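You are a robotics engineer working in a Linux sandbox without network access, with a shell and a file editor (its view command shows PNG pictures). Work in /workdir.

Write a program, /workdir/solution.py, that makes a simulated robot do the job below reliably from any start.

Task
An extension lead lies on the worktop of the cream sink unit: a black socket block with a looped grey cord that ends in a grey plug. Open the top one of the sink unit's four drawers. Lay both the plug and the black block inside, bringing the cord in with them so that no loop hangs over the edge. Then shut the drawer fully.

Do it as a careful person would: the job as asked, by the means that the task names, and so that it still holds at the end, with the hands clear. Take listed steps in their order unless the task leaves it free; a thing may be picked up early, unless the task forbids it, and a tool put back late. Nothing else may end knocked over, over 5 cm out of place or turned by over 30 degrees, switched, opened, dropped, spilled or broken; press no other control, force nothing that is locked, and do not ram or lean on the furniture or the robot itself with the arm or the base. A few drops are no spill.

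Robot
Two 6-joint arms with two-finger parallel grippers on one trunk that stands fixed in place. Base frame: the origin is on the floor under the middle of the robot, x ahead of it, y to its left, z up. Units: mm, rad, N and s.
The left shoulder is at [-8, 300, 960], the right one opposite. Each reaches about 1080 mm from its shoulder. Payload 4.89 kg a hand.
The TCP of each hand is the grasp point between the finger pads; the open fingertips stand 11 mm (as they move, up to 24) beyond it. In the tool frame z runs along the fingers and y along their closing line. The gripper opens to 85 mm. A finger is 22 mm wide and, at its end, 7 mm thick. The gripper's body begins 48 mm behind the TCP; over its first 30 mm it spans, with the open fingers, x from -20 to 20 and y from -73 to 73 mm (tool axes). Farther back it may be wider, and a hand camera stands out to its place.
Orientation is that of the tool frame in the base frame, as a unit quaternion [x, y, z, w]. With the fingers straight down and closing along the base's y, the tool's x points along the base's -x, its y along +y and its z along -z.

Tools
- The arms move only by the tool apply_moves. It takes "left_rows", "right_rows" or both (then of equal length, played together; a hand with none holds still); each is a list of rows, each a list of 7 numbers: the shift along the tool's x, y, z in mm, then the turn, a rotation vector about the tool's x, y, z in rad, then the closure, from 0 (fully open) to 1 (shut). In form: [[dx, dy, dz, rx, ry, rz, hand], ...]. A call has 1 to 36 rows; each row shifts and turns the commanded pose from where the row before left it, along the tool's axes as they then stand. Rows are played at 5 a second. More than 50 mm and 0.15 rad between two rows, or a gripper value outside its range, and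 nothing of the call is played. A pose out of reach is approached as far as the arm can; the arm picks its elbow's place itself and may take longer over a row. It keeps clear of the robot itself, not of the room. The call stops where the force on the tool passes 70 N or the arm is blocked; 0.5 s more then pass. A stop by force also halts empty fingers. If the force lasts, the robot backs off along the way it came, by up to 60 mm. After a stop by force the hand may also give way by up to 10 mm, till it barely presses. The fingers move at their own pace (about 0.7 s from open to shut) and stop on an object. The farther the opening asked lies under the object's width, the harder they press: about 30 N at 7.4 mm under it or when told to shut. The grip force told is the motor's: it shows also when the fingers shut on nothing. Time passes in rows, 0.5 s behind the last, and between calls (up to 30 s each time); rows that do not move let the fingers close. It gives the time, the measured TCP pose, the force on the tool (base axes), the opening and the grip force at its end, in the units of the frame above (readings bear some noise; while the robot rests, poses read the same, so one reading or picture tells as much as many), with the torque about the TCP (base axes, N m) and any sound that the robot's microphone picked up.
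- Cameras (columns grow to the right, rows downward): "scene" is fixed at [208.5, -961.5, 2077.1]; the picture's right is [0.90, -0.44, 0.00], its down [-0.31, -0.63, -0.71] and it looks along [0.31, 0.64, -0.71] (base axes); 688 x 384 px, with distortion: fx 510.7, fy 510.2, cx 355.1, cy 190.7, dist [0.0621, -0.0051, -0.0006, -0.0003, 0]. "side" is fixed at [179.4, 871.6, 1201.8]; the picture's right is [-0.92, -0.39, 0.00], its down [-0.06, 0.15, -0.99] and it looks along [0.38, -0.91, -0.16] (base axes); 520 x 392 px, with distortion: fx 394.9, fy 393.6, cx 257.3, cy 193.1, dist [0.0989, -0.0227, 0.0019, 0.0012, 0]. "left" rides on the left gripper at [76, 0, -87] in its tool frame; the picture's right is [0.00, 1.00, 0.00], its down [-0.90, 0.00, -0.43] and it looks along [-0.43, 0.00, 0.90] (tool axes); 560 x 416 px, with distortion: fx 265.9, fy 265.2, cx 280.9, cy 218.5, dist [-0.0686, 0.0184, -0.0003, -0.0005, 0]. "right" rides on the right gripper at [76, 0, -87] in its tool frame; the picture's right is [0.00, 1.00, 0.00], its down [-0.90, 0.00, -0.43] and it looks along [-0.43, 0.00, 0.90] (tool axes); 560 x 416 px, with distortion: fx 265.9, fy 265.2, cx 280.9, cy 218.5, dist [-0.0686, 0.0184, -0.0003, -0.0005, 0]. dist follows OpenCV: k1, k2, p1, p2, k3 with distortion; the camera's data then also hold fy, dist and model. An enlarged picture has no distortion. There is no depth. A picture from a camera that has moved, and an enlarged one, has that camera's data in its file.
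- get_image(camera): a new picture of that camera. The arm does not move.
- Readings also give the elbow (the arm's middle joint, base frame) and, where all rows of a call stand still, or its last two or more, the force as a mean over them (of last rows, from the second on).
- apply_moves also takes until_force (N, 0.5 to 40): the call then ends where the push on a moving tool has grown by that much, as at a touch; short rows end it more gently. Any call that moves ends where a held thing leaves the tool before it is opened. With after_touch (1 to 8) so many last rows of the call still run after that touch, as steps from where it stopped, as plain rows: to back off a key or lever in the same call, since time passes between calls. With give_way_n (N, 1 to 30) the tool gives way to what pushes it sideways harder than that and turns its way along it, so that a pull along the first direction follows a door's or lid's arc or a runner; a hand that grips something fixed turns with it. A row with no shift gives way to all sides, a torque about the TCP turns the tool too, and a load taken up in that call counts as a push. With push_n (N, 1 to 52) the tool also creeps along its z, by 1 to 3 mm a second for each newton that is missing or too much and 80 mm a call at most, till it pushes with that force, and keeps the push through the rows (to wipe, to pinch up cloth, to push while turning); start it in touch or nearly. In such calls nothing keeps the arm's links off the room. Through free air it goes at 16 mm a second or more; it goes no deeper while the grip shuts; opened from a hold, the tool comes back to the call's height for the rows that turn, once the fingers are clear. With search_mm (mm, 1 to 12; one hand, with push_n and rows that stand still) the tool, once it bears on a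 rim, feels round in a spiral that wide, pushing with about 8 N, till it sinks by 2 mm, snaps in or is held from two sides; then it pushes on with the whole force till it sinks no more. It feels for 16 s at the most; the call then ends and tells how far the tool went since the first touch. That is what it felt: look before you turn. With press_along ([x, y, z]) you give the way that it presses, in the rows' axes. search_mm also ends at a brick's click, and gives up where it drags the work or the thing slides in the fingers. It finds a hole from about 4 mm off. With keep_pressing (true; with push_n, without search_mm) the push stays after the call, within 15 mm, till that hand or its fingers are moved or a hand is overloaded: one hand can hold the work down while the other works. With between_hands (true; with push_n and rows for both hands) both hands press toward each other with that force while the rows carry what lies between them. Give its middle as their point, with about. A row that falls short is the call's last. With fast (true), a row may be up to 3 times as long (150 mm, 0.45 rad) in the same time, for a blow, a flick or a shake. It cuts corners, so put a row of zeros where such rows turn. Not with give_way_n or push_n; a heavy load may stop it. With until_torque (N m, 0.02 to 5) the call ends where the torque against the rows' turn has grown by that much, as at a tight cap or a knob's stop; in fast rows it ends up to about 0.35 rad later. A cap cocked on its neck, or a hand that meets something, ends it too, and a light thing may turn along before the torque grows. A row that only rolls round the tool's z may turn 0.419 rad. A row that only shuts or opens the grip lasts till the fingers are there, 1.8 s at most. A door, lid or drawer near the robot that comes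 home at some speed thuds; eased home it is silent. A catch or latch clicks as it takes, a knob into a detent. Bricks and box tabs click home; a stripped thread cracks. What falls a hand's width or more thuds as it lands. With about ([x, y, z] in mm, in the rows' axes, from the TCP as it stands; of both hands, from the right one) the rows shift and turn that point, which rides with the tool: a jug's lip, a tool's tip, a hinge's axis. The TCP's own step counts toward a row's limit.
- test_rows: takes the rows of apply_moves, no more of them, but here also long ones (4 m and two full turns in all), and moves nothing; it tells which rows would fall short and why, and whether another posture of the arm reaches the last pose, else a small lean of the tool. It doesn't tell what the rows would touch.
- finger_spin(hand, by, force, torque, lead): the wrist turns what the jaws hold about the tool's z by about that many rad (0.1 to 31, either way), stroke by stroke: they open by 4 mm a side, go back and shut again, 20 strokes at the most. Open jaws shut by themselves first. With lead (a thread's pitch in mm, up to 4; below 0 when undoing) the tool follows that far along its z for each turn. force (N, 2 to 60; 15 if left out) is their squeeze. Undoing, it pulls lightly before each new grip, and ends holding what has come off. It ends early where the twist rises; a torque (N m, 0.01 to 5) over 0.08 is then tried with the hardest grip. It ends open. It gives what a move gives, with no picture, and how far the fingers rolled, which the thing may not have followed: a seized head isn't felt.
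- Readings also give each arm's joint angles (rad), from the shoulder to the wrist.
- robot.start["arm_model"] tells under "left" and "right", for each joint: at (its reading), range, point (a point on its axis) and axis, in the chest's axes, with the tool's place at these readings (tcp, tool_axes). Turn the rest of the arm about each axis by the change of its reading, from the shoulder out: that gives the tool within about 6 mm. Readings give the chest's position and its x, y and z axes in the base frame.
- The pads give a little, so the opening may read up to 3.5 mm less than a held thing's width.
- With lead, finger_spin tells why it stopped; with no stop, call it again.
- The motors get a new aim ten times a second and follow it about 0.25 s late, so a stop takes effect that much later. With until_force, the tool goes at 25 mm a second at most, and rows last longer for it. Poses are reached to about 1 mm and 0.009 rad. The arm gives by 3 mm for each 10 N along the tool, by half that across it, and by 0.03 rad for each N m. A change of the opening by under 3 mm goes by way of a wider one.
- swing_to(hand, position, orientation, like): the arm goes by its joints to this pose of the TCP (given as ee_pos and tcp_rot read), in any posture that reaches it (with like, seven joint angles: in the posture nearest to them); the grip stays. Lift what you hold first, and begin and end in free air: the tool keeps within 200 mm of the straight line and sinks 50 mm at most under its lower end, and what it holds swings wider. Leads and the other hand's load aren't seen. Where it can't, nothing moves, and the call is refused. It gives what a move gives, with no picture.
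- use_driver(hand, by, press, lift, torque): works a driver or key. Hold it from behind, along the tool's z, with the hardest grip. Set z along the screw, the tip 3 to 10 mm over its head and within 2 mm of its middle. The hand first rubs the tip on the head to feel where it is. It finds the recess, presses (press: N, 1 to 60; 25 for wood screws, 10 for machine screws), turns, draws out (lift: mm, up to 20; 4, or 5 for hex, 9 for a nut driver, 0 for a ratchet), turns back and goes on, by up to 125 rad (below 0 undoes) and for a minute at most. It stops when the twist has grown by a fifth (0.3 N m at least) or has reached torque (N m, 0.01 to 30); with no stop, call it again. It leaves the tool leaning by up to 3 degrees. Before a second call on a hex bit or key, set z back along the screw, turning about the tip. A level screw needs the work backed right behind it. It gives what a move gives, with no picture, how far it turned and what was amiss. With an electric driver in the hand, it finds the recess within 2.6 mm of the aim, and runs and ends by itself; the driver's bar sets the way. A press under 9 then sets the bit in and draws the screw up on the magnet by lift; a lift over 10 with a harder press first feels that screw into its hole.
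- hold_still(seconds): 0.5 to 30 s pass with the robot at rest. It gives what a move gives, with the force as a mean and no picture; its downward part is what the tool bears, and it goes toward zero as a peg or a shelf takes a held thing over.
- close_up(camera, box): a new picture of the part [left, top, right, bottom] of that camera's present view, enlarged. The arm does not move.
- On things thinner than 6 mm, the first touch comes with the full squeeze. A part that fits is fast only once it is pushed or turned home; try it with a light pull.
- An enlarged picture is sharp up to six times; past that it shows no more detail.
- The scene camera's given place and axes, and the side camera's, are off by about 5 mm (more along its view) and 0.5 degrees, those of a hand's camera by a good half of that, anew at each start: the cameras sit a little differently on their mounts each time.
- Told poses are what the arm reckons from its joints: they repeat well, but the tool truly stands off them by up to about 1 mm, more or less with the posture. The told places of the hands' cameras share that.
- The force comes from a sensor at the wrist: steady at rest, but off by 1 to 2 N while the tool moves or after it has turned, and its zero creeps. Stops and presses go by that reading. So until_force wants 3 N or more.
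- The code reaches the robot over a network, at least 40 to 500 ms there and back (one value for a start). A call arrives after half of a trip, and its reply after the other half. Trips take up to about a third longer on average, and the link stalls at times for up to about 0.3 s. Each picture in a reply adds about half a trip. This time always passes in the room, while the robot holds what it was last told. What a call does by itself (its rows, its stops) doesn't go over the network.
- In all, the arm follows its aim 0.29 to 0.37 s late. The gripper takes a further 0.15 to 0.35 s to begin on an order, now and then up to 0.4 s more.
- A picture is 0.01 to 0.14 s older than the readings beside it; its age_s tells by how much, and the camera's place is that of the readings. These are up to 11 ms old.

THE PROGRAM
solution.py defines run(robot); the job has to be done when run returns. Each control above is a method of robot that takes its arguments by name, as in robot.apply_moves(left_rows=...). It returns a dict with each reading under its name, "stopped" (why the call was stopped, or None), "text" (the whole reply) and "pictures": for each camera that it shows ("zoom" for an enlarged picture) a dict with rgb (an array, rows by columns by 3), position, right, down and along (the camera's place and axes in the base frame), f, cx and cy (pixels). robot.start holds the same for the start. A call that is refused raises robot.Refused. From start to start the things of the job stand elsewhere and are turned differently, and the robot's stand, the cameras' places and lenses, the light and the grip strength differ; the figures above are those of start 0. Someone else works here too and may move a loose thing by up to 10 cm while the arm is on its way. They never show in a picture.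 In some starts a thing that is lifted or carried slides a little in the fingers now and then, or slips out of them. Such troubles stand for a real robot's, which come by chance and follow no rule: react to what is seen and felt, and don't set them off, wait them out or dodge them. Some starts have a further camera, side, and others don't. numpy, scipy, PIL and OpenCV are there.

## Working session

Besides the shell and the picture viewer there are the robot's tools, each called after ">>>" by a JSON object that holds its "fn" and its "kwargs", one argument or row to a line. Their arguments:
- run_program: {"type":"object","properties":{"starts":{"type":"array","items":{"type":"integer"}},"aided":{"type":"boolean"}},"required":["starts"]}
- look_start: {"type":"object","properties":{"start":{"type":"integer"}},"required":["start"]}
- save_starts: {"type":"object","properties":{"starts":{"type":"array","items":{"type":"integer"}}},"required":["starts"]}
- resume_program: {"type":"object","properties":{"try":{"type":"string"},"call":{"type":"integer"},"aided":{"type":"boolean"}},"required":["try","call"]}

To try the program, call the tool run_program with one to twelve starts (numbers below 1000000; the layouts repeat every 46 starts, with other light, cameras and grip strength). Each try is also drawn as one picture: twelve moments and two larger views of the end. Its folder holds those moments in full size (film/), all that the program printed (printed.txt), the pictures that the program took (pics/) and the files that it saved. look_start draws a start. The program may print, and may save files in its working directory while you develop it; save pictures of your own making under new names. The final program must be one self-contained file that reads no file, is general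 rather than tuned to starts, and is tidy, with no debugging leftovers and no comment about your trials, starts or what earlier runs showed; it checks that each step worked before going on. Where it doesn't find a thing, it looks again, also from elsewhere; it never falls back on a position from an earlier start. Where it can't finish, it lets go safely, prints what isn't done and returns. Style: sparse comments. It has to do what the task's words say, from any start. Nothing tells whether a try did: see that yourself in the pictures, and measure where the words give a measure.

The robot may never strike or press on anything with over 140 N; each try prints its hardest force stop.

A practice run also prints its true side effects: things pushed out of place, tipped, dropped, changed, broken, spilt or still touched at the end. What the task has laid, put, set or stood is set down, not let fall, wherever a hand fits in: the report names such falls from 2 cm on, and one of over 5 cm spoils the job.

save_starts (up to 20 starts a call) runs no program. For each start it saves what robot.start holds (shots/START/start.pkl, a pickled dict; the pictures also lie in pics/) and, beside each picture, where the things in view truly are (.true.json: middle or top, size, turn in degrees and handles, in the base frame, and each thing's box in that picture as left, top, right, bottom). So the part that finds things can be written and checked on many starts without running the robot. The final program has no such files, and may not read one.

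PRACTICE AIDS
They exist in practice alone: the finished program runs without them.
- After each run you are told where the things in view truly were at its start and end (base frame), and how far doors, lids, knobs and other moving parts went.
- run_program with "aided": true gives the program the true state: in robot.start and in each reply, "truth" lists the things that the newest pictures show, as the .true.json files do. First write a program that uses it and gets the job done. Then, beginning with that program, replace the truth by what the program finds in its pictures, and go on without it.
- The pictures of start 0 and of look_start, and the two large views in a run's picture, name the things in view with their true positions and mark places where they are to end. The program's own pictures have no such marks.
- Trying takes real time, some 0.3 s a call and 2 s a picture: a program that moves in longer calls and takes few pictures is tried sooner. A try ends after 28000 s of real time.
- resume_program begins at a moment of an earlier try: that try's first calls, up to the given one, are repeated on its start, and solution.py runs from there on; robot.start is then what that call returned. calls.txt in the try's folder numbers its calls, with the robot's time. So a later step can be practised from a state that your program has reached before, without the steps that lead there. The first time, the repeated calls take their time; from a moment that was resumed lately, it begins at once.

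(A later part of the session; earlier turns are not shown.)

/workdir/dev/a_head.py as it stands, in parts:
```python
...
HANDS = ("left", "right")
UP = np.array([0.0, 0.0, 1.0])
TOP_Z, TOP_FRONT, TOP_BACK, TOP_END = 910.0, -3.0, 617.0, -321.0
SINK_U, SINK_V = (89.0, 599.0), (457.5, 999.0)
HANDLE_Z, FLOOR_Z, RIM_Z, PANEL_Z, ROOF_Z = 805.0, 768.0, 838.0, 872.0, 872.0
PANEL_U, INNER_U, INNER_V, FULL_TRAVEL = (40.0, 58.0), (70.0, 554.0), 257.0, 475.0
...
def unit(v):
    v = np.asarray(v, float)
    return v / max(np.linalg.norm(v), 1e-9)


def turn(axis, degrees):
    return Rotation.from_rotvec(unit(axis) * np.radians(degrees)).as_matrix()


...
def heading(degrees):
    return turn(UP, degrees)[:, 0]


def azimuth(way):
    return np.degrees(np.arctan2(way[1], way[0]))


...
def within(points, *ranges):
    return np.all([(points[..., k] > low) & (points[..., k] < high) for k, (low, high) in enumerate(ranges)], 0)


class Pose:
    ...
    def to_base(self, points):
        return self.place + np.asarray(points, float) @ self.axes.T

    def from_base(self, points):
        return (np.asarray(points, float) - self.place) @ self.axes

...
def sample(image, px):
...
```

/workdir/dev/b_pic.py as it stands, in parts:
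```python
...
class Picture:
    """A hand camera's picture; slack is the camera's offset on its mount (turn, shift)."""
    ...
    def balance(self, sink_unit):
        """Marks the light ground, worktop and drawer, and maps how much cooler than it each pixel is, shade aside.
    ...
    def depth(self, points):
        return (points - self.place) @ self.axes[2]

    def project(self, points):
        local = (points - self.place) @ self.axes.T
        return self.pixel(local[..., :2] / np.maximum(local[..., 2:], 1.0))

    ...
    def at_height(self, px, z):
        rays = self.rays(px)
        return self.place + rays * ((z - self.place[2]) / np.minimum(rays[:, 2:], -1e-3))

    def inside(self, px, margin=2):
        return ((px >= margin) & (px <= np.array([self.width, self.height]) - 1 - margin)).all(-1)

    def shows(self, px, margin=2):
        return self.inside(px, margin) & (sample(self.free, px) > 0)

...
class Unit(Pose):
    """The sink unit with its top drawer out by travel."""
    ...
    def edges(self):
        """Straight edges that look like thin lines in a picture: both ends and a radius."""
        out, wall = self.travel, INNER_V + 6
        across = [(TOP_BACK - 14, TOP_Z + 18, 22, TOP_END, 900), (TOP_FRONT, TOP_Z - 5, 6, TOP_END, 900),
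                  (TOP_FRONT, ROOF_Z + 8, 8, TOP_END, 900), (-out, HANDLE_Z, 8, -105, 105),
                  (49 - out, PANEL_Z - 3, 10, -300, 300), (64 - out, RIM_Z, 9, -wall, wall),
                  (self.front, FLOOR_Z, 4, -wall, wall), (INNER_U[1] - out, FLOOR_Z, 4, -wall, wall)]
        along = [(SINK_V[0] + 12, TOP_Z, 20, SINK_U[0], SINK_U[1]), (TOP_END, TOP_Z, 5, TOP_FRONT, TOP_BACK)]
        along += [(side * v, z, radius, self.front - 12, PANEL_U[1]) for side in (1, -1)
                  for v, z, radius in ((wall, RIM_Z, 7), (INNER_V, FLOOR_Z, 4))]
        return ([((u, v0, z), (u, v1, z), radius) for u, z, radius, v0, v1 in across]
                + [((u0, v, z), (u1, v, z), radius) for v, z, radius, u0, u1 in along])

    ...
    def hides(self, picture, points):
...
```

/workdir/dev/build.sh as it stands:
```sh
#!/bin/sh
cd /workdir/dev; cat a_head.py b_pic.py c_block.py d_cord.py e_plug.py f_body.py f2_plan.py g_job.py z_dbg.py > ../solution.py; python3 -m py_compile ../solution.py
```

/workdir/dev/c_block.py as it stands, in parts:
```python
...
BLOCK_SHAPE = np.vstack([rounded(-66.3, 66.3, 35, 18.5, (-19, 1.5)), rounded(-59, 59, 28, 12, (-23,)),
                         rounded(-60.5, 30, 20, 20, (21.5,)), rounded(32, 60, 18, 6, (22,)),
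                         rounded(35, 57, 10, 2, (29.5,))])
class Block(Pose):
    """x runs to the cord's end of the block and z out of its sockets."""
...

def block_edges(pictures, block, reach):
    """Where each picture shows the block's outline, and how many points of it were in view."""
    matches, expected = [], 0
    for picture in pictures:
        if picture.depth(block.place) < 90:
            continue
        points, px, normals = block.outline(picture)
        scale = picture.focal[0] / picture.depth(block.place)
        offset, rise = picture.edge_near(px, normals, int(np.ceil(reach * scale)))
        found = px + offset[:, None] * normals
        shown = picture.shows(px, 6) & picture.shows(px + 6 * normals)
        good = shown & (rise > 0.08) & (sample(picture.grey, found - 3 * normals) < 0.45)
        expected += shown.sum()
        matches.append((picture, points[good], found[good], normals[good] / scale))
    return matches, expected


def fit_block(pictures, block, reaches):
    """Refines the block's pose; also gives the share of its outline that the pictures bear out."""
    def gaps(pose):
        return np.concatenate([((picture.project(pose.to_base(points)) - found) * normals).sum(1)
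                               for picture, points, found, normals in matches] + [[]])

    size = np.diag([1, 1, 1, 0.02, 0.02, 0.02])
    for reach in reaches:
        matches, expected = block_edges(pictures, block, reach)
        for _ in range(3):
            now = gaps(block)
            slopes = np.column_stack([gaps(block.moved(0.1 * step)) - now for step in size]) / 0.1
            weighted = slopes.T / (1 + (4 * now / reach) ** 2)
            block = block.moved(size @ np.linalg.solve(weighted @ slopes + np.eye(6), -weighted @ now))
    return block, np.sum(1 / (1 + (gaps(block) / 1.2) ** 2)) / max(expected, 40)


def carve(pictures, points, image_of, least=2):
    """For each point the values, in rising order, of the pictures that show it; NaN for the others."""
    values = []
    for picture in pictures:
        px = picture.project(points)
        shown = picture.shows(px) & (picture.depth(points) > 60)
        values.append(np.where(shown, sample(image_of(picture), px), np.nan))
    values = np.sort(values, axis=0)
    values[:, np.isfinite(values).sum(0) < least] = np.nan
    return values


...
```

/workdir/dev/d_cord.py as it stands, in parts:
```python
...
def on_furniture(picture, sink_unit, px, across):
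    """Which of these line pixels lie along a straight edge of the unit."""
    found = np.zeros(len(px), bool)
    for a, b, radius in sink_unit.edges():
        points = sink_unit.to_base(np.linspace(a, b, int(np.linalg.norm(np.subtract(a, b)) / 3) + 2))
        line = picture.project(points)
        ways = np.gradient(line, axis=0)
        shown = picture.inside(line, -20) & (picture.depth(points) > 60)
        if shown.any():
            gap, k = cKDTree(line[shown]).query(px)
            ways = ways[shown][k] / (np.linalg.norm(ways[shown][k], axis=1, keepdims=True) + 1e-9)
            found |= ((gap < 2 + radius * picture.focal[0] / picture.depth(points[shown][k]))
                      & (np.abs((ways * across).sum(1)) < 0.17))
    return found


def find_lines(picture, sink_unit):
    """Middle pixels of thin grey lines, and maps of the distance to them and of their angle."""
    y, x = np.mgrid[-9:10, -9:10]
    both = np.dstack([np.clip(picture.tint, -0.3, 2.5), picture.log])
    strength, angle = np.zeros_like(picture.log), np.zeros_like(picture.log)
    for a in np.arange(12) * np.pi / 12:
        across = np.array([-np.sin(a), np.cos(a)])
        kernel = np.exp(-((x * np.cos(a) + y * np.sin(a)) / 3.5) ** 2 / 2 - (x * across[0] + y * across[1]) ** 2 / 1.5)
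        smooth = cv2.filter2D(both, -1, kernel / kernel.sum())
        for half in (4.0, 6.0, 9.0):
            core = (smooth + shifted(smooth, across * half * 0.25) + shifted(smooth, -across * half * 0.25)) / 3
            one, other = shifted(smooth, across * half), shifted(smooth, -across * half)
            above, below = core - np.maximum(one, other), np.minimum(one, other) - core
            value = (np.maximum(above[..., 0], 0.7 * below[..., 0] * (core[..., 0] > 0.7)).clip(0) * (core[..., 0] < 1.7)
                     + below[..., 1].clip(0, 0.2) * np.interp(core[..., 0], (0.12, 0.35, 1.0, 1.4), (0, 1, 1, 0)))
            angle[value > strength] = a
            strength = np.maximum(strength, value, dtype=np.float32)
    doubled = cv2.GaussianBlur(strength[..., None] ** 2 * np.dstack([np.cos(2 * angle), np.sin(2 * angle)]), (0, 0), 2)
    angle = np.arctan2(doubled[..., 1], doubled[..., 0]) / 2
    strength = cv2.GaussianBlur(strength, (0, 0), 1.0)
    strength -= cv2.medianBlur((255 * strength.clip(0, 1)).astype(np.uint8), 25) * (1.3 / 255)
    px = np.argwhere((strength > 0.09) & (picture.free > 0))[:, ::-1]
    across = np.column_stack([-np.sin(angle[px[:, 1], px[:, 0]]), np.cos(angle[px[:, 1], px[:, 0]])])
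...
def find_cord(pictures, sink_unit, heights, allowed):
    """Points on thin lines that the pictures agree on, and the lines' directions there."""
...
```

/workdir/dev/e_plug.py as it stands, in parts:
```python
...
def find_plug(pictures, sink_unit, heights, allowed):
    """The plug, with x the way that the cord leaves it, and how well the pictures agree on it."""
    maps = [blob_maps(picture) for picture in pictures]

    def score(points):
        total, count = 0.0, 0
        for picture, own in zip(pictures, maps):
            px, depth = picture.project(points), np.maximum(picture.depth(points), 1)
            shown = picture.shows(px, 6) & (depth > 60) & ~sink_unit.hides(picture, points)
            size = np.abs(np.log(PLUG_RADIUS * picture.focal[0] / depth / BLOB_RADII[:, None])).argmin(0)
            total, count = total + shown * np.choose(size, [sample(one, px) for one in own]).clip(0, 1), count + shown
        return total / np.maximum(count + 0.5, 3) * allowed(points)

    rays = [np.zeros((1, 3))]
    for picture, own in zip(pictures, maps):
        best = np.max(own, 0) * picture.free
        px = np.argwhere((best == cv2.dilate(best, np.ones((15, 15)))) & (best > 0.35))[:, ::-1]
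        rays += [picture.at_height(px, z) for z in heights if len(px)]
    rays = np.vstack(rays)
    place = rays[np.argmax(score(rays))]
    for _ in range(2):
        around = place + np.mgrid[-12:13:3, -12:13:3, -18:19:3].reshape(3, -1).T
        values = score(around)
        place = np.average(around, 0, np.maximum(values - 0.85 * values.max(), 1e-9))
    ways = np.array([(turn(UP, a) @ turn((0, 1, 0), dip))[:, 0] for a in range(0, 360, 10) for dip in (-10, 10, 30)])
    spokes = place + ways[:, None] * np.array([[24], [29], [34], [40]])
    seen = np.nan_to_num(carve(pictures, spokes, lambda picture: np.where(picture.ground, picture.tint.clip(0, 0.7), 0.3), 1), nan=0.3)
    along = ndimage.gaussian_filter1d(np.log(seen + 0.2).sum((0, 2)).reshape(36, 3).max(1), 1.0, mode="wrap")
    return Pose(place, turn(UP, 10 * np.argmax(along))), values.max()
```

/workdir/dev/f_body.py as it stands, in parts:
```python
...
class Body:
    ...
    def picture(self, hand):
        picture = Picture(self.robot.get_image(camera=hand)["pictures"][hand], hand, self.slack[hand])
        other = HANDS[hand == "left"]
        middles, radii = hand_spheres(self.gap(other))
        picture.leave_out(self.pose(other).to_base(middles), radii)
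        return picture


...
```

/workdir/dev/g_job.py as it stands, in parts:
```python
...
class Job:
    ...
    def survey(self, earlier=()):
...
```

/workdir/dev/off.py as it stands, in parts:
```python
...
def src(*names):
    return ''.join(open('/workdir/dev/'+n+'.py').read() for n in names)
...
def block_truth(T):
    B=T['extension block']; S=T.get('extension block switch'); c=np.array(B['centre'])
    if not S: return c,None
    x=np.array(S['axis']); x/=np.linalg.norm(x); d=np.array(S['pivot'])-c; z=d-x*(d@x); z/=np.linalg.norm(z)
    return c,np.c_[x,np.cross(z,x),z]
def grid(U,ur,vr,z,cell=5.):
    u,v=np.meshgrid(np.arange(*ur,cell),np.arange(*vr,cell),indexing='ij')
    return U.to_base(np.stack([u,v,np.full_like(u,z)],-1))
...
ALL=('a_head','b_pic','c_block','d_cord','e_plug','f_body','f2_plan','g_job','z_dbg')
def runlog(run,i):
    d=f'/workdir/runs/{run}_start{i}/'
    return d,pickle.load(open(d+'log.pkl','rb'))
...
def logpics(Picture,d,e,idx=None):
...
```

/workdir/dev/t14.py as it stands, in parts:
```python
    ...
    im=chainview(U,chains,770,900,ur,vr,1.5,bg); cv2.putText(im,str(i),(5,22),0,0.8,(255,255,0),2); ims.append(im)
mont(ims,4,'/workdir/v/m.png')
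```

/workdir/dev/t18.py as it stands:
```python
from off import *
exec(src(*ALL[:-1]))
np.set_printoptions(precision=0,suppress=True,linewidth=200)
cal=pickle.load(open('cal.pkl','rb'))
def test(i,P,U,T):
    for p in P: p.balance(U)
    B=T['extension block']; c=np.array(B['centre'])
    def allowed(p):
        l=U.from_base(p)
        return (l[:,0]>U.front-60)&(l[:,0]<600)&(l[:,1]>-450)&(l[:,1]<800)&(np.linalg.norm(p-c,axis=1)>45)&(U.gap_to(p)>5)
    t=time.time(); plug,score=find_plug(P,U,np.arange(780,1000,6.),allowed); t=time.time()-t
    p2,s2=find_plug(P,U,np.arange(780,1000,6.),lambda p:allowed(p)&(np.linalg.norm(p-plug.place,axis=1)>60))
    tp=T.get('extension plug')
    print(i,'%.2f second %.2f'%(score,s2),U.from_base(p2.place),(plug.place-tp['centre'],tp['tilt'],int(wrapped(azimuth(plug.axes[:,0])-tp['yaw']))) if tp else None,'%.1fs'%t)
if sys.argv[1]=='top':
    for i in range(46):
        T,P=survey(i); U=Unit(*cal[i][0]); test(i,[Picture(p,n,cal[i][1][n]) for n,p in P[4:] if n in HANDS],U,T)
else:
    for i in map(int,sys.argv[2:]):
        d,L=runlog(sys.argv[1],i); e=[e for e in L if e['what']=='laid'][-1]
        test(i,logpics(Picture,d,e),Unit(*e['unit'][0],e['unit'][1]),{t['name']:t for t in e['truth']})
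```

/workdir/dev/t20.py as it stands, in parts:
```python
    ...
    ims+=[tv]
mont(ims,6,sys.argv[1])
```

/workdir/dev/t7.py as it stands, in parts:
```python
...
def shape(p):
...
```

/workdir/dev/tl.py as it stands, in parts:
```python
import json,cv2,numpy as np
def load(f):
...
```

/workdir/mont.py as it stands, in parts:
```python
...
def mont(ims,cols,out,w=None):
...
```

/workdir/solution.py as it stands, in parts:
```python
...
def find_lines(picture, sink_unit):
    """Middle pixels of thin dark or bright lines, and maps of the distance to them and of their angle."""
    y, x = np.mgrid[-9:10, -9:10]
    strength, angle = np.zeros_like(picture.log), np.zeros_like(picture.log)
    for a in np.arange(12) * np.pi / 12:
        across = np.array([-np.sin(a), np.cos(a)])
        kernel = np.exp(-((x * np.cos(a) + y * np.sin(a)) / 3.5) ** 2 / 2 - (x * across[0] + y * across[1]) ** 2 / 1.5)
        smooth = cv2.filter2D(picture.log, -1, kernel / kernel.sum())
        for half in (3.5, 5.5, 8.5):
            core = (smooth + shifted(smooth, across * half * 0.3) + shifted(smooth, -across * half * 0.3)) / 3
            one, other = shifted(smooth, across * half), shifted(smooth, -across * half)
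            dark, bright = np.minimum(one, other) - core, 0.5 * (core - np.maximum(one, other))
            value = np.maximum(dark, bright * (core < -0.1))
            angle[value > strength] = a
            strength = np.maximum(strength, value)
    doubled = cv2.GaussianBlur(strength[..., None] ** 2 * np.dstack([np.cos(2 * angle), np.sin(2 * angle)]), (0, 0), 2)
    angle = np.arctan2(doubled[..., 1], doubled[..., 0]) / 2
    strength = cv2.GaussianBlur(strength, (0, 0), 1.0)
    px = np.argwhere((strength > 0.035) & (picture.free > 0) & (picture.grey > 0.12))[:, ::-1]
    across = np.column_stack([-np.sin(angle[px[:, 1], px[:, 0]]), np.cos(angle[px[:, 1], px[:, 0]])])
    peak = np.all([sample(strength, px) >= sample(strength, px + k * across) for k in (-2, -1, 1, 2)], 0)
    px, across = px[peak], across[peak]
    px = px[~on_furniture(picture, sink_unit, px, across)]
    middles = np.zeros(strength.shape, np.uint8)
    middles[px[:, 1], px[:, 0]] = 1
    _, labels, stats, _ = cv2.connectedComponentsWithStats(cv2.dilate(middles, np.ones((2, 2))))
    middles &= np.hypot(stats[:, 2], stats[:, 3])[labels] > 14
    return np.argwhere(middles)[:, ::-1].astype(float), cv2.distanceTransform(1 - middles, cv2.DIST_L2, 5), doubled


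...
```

View /workdir/v/m.png

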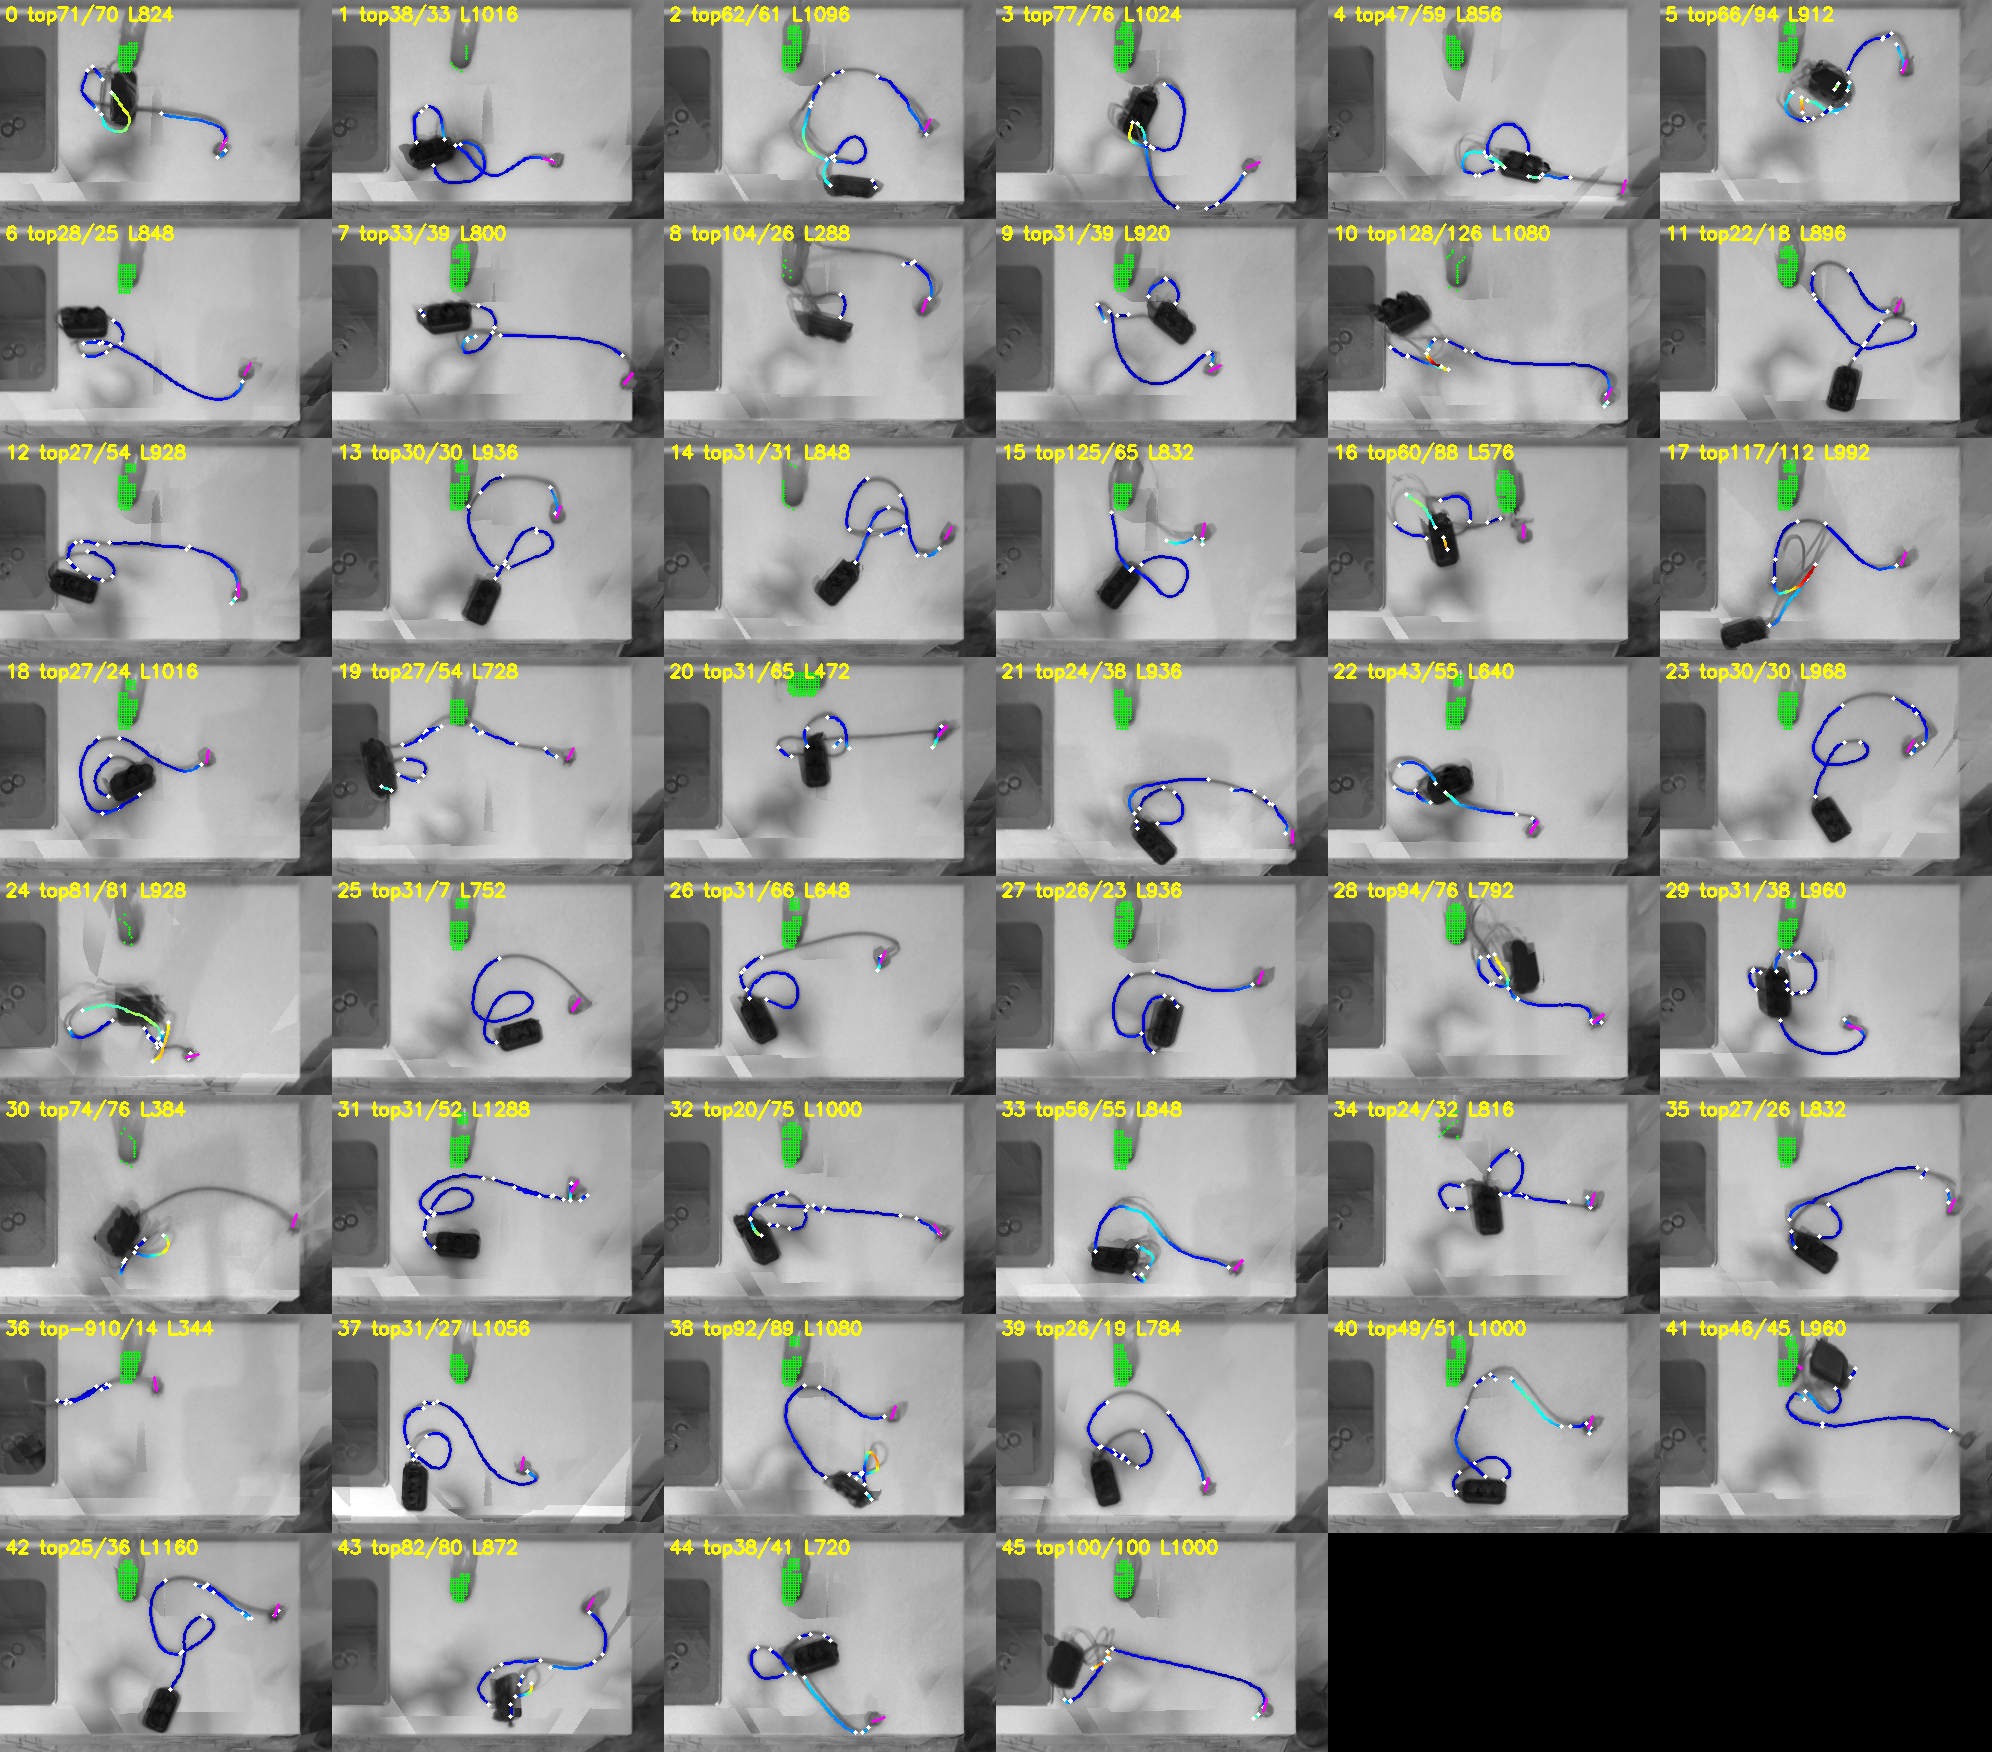

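```bash
cd /workdir/dev
cat > t16.py <<'EOF'
from off import *
exec(src(*ALL[:-1]))
cal=pickle.load(open('cal.pkl','rb')); ims=[]
for i in map(int,sys.argv[1:]):
    T,P=survey(i); U=Unit(*cal[i][0]); pics=[Picture(p,n,cal[i][1][n]) for n,p in P[4:] if n in HANDS]
    for p in pics:
        p.balance(U); px,_,_=find_lines(p,U)
        im=np.repeat(np.clip(p.tint*128+64,0,255).astype(np.uint8)[...,None],3,2); px=px.astype(int); im[px[:,1],px[:,0]]=(255,0,0)
        c=p.project(U.to_base((330,-20,910))); ims.append(cv2.getRectSubPix(im,(300,220),tuple(map(float,c))))
mont(ims,6,'/workdir/v/m.png')
EOF
python3 t16.py 25 26 8 30
```

```text
(no output)
```

View /workdir/v/m.png

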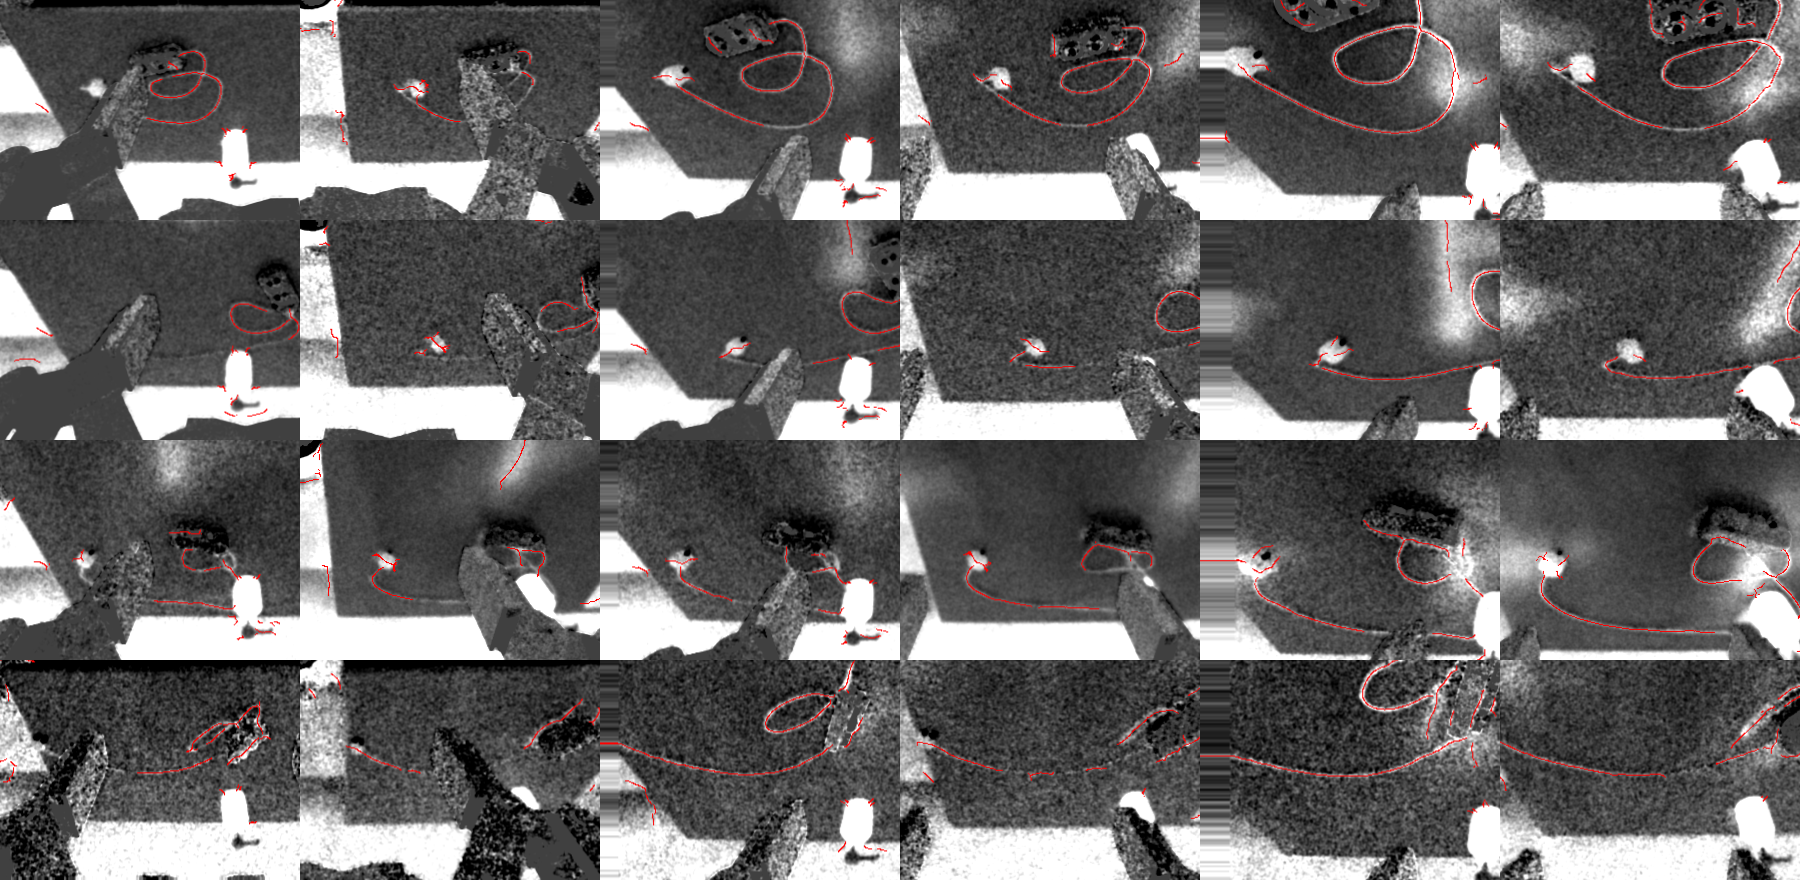

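```bash
cd /workdir/dev; python3 - <<'EOF'
s=open('d_cord.py').read()
s=s.replace("shown = picture.inside(line, -20) & (picture.depth(points) > 60)","shown = picture.inside(line, -20) & (picture.depth(points) > 60) & ~sink_unit.hides(picture, points + 8 * UP)")
s=s.replace("np.interp(core[..., 0], (0.12, 0.35, 1.0, 1.4), (0, 1, 1, 0))","np.interp(core[..., 0], (0.05, 0.25, 1.0, 1.4), (0, 1, 1, 0))")
s=s.replace("(4.0, 6.0, 9.0)","(3.5, 5.5, 8.5)")
open('d_cord.py','w').write(s)
s=open('b_pic.py').read()
a=s.index("        across = [(TOP_BACK - 14"); b=s.index("        return ([((u, v0, z)")
s=s[:a]+'''        across = [(TOP_FRONT, TOP_Z - 5, 6, TOP_END, 900), (TOP_FRONT, ROOF_Z + 8, 8, TOP_END, 900),
                  (-out, HANDLE_Z, 8, -105, 105), (49 - out, PANEL_Z - 3, 10, -300, 300), (64 - out, RIM_Z, 9, -wall, wall)]
        along = [(SINK_V[0] + 12, TOP_Z, 20, SINK_U[0], SINK_U[1]), (TOP_END, TOP_Z, 5, TOP_FRONT, TOP_BACK)]
        along += [(side * wall, RIM_Z, 7, self.front - 12, PANEL_U[1]) for side in (1, -1)]
'''+s[b:]
open('b_pic.py','w').write(s)
EOF
cat > t21.py <<'EOF'
from off import *
exec(src(*ALL[:-1]))
np.set_printoptions(precision=2,suppress=True,linewidth=200)
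cal=pickle.load(open('cal.pkl','rb')); i=25
T,P=survey(i); U=Unit(*cal[i][0]); pics=[Picture(p,n,cal[i][1][n]) for n,p in P[4:] if n in HANDS]
for p in pics: p.balance(U)
lines=[find_lines(p,U) for p in pics]
px=lines[4][0]; pts=pics[4].at_height(px,914); q=U.from_base(pts); k=np.where((q[:,1]<-30)&(q[:,1]>-100)&(q[:,0]>300)&(q[:,0]<450))[0][::12]
for j in k:
    for z in (910,914,918,922):
        pt=pics[4].at_height(px[j:j+1],z)
        print(U.from_base(pt)[0].round(),np.array([sample(l[1],p.project(pt))[0]*p.depth(pt)[0]/266 if p.shows(p.project(pt))[0] else np.nan for p,l in zip(pics,lines)]))
ch=find_cord(pics,U,np.arange(908,1070,3.),lambda p:within(U.from_base(p),(-60,580),(-420,560)))
for c in ch: print(len(c),U.from_base(c[[0,-1]]).round().ravel())
EOF
python3 t21.py
```

```text
[ 320. -104.  910.] [ nan 1.79 0.36 0.53 0.   1.32]
[ 316. -100.  914.] [ nan 0.16 0.07 0.32 0.   0.  ]
[313. -96. 918.] [ nan 0.25 0.06 1.28 0.   1.3 ]
[310. -92. 922.] [ nan 0.79 0.07 2.43 0.   2.25]
[334. -90. 910.] [ nan 3.63 0.95 2.93 0.   2.46]
[331. -86. 914.] [ nan 2.98 1.23 1.59 0.   1.94]
[328. -82. 918.] [ nan 0.92 1.51 0.01 0.   1.2 ]
[324. -79. 922.] [ nan 0.35 1.78 0.12 0.   0.06]
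[344. -75. 910.] [ nan 2.46 1.26 2.72 0.   1.18]
[341. -71. 914.] [ nan 0.63 1.33 1.15 0.   0.16]
[338. -68. 918.] [ nan 1.22 1.36 0.04 0.   0.14]
[334. -64. 922.] [ nan 0.09 1.39 0.15 0.   0.97]
[352. -59. 910.] [ nan 0.17 0.3  0.94 0.   0.98]
[349. -55. 914.] [ nan 0.54 0.   1.   0.   1.05]
[345. -52. 918.] [ nan 2.35 0.03 0.38 0.   2.2 ]
[342. -48. 922.] [ nan 1.25 0.03 2.28 0.   2.19]
[363. -43. 910.] [ nan 1.84 0.71 1.44 0.   0.05]
[359. -40. 914.] [ nan 0.   0.91 1.09 0.   0.19]
[356. -36. 918.] [ nan 0.34 1.1  1.22 0.   0.52]
[352. -33. 922.] [ nan 0.9  1.17 0.38 0.   0.62]
13 [161. 151. 915. 107. 105. 921.]
46 [188. 143. 914. 174. 127. 916.]
39 [378.  69. 920. 171. 142. 925.]
14 [ 348.  -56.  915.  279. -126.  923.]
9 [374.   0. 916. 346. -53. 919.]
5 [357. -58. 907. 337. -78. 911.]
```

```bash
cd /workdir/dev; python3 - <<'EOF'
s=open('e_plug.py').read()
a=s.index("    ways = np.array([(turn(UP, a)")
s=s[:a]+'''    return Pose(place, turn(UP, cord_exit(pictures, place))), values.max()


def cord_exit(pictures, place):
    ways = np.array([(turn(UP, a) @ turn((0, 1, 0), dip))[:, 0] for a in range(0, 360, 10) for dip in (-10, 5, 20, 35)])
    spokes = place + ways[:, None] * np.array([[25], [30], [35], [40]])
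    votes = 0
    for picture in pictures:
        px = picture.project(spokes)
        clear = np.linalg.norm(np.cross(spokes - place, unit(place - picture.place)), axis=-1) > 25
        ground = picture.shows(px) & (sample(picture.ground, px) > 0)
        if ground.any():
            tint = sample(picture.tint, px)
            votes = votes + clear * ground * ((tint - np.median(tint[ground])).clip(0, 0.6) - 0.15)
    votes = np.broadcast_to(votes, spokes.shape[:2]).sum(1).reshape(36, -1).max(1)
    return 10 * np.argmax(ndimage.gaussian_filter1d(votes, 0.8, mode="wrap"))
'''
open('e_plug.py','w').write(s)
s=open('t20.py').read()
s=s.replace("    T,P=survey(i); U=Unit(*cal[i][0]); pics=[Picture(p,n,cal[i][1][n]) for n,p in P[4:] if n in HANDS]\n",
"""    d,L=runlog(sys.argv[1],i); e=[e for e in L if e['what']=='survey'][0]; pics=logpics(Picture,d,e); U=Unit(*e['unit'][0],e['unit'][1]); T={t['name']:t for t in e['truth']}
""").replace("mont(ims,6,sys.argv[1])","mont(ims,4,'/workdir/v/m.png')").replace("[:-1:7]","[:-1]").replace(",3.2",",2.6")
open('t20.py','w').write(s)
EOF
python3 -W ignore t20.py 011 0 1 2 3 7 10 12 13 25 32 39 42
```

```text
(no output)
```

View /workdir/v/m.png

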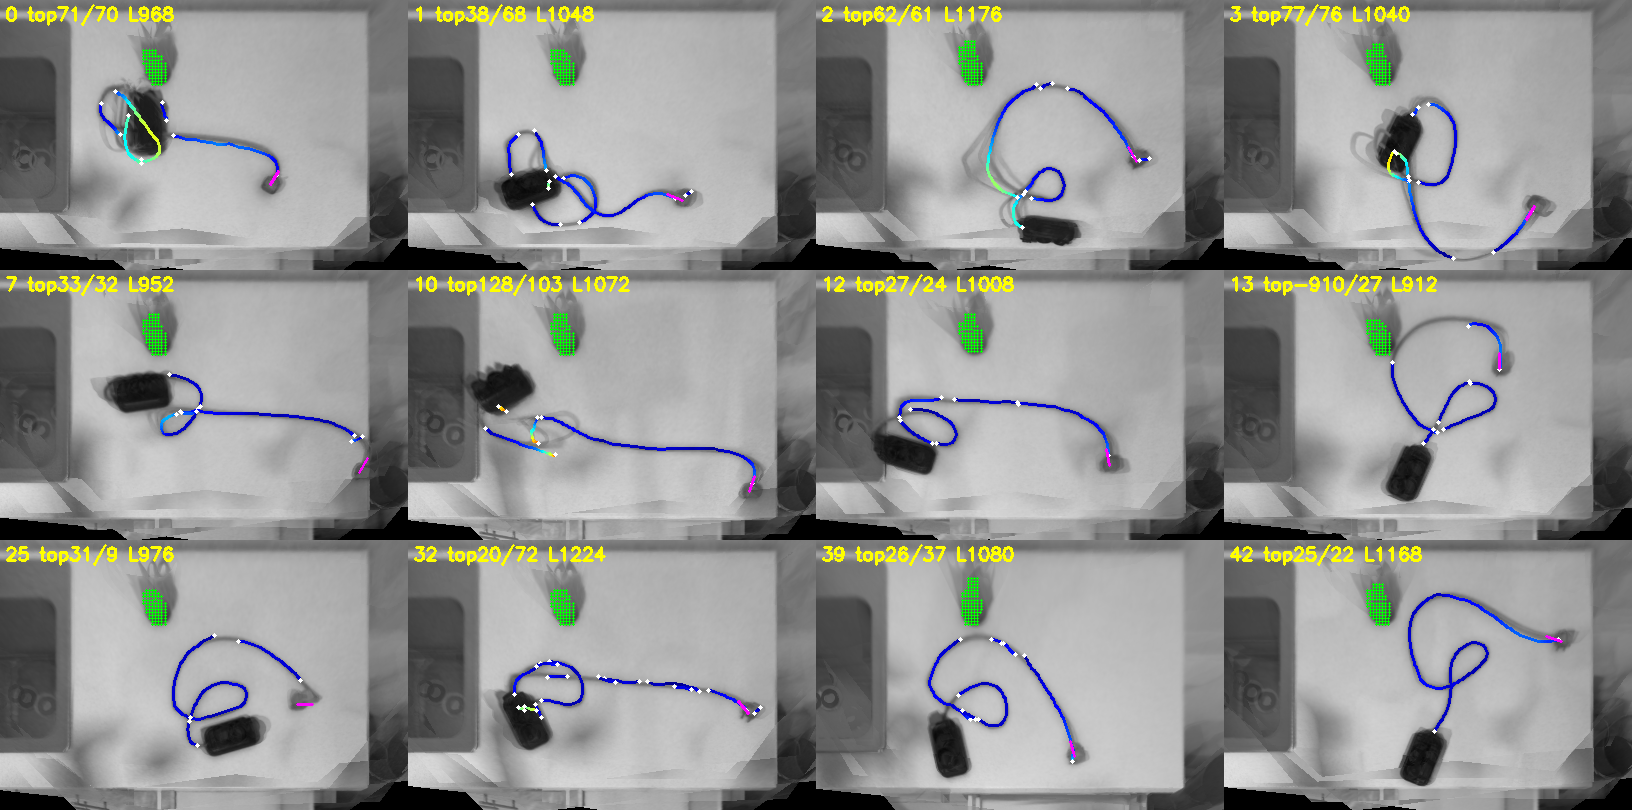

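```bash
cd /workdir/dev; cp g_job.py old_g_job.py; cp f2_plan.py old_f2_plan.py; cp c_block.py old_c_block.py
python3 - <<'EOF'
s=open('c_block.py').read()
s=s.replace("def block_edges(pictures, block, reach):","def block_edges(pictures, sink_unit, block, reach):")
s=s.replace("        shown = picture.shows(px, 6) & picture.shows(px + 6 * normals)\n","        shown = picture.shows(px, 6) & picture.shows(px + 6 * normals) & ~sink_unit.hides(picture, block.to_base(points) + 8 * UP)\n")
s=s.replace("def fit_block(pictures, block, reaches):","def fit_block(pictures, sink_unit, block, reaches):").replace("block_edges(pictures, block, reach)\n","block_edges(pictures, sink_unit, block, reach)\n")
a=s.index("def carve(")
s=s[:a]+'''def carve(pictures, sink_unit, points, image_of):
    """For each picture its values at these points; NaN where it, or all the others, cannot see them."""
    values = []
    for picture in pictures:
        px = picture.project(points)
        shown = picture.shows(px) & (picture.depth(points) > 60) & ~sink_unit.hides(picture, points)
        values.append(np.where(shown, sample(image_of(picture), px), np.nan))
    return np.where(np.isfinite(values).sum(0) < 2, np.nan, values)


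def place_block(pictures, sink_unit, place, yaw):
    """The best fit of the block from all the ways that it may lie at about this place and heading."""
    def rated(block, fit):
        lowest = block.to_base(BLOCK_SHAPE)[:, 2].min() - (place[2] - 23)
        return block, fit * np.interp(lowest, (-15, -3, 12, 40), (0.5, 1, 1, 0.6))

    tries = [Block(place + UP * lift, turn(UP, yaw + end) @ turn((1, 0, 0), roll)) for end in (0, 180)
             for roll, lift in ((0, 0), (180, 8), (130, 12), (-130, 12), (75, 15), (-75, 15))]
    for reaches, keep in (((16, 10, 6), 5), ((6, 4, 4), 1)):
        fits = sorted((rated(*fit_block(pictures, sink_unit, block, reaches)) for block in tries), key=lambda fit: -fit[1])
        tries = [block for block, _ in fits[:keep]]
    return fits[0]


def find_block(pictures, sink_unit, plane):
    """The block, looked for near a level grid of points 5 mm apart, and how well it fits."""
    brightest = np.fmax.reduce(carve(pictures, sink_unit, plane, lambda picture: picture.grey))
    dark = np.nan_to_num(np.clip((0.45 - brightest) / 0.2, 0, 1)).astype(np.float32)
    best = None, 0.0
    for _ in range(3):
        mass = cv2.GaussianBlur(dark, (0, 0), 5, borderType=cv2.BORDER_CONSTANT)
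        if mass.max() < 0.15 or best[1] > 0.55:
            break
        place = plane[np.unravel_index(np.argmax(mass), mass.shape)]
        for _ in range(3):
            near = np.linalg.norm(plane - place, axis=2) < 85
            weights = (dark * near).ravel() + 1e-9
            place = np.average(plane.reshape(-1, 3), 0, weights)
        along = np.linalg.eigh(np.cov(plane.reshape(-1, 3)[:, :2].T, aweights=weights))[1][:, 1]
        best = max(best, place_block(pictures, sink_unit, place, azimuth(along)), key=lambda fit: fit[1])
        dark[near] = 0
    return best
'''
open('c_block.py','w').write(s)
EOF
cat > t22.py <<'EOF'
from off import *
exec(src(*ALL[:5]))
np.set_printoptions(precision=0,suppress=True,linewidth=200)
cal=pickle.load(open('cal.pkl','rb'))
def test(i,P,U,T,plane):
    t=time.time(); b,fit=find_block(P,U,plane); c,ax=block_truth(T) if 'extension block' in T else (np.zeros(3),None)
    if b is None: print(i,'none'); return
    ang=np.degrees(np.linalg.norm(Rotation.from_matrix(b.axes@ax.T).as_rotvec())) if ax is not None else -1
    err=np.linalg.norm(b.place-c)
    if err>3 or ang>5 or fit<0.55: print(i,'fit %.2f'%fit,b.place-c,'ang %.0f'%ang,'tilt',np.degrees(np.arccos(b.axes[2,2])).round(),T.get('extension block',{}).get('tilt'),'%.1fs'%(time.time()-t))
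for i in range(46):
    T,P=survey(i); U=Unit(*cal[i][0]); test(i,[Picture(p,n,cal[i][1][n]) for n,p in P[4:] if n in HANDS],U,T,U.grid((-40,620),(-340,560),933,5.))
for i in (0,1,2,3,7,10,12,13,25,32,39,42):
    d,L=runlog('011',i)
    for w in ('survey','laid'):
      for e in [e for e in L if e['what']==w]:
        U=Unit(*e['unit'][0],e['unit'][1])
        test((w,i),logpics(Picture,d,e),U,{t['name']:t for t in e['truth']},U.grid((-40,620),(-340,560),933,5.) if w=='survey' else U.grid((U.front,100),(-257,257),791,5.))
EOF
python3 t22.py
```

```text
5 fit 0.45 [ 3. -3. 10.] ang -1 tilt 18.0 178 1.8s
6 fit 0.66 [ 2. -3. -1.] ang 4 tilt 3.0 0 0.6s
8 fit 0.52 [-1. -0. -2.] ang 2 tilt 133.0 133 1.8s
9 fit 0.77 [ 2. -2. -1.] ang 5 tilt 6.0 4 0.6s
10 fit 0.43 [-5. -3. -2.] ang 29 tilt 25.0 9 1.6s
20 fit 0.68 [-1. -1. -1.] ang 5 tilt 5.0 4 0.7s
24 fit 0.58 [ 1.  1. -3.] ang 1 tilt 173.0 173 0.8s
36 fit 0.31 [ -94. -103.  165.] ang -1 tilt 5.0 170 1.1s
38 fit 0.40 [ 5. -4. -1.] ang 155 tilt 105.0 101 1.4s
41 fit 0.67 [ 1. -0. -4.] ang -1 tilt 150.0 150 0.6s
43 fit 0.53 [ 1.  1. -2.] ang 1 tilt 92.0 95 2.0s
45 fit 0.61 [-3. -0.  2.] ang 5 tilt 131.0 135 0.7s
('laid', 1) fit 0.64 [-1.  1. -1.] ang 5 tilt 12.0 8 0.9s
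('survey', 10) fit 0.44 [-4. -3. -1.] ang 26 tilt 23.0 9 1.1s
```

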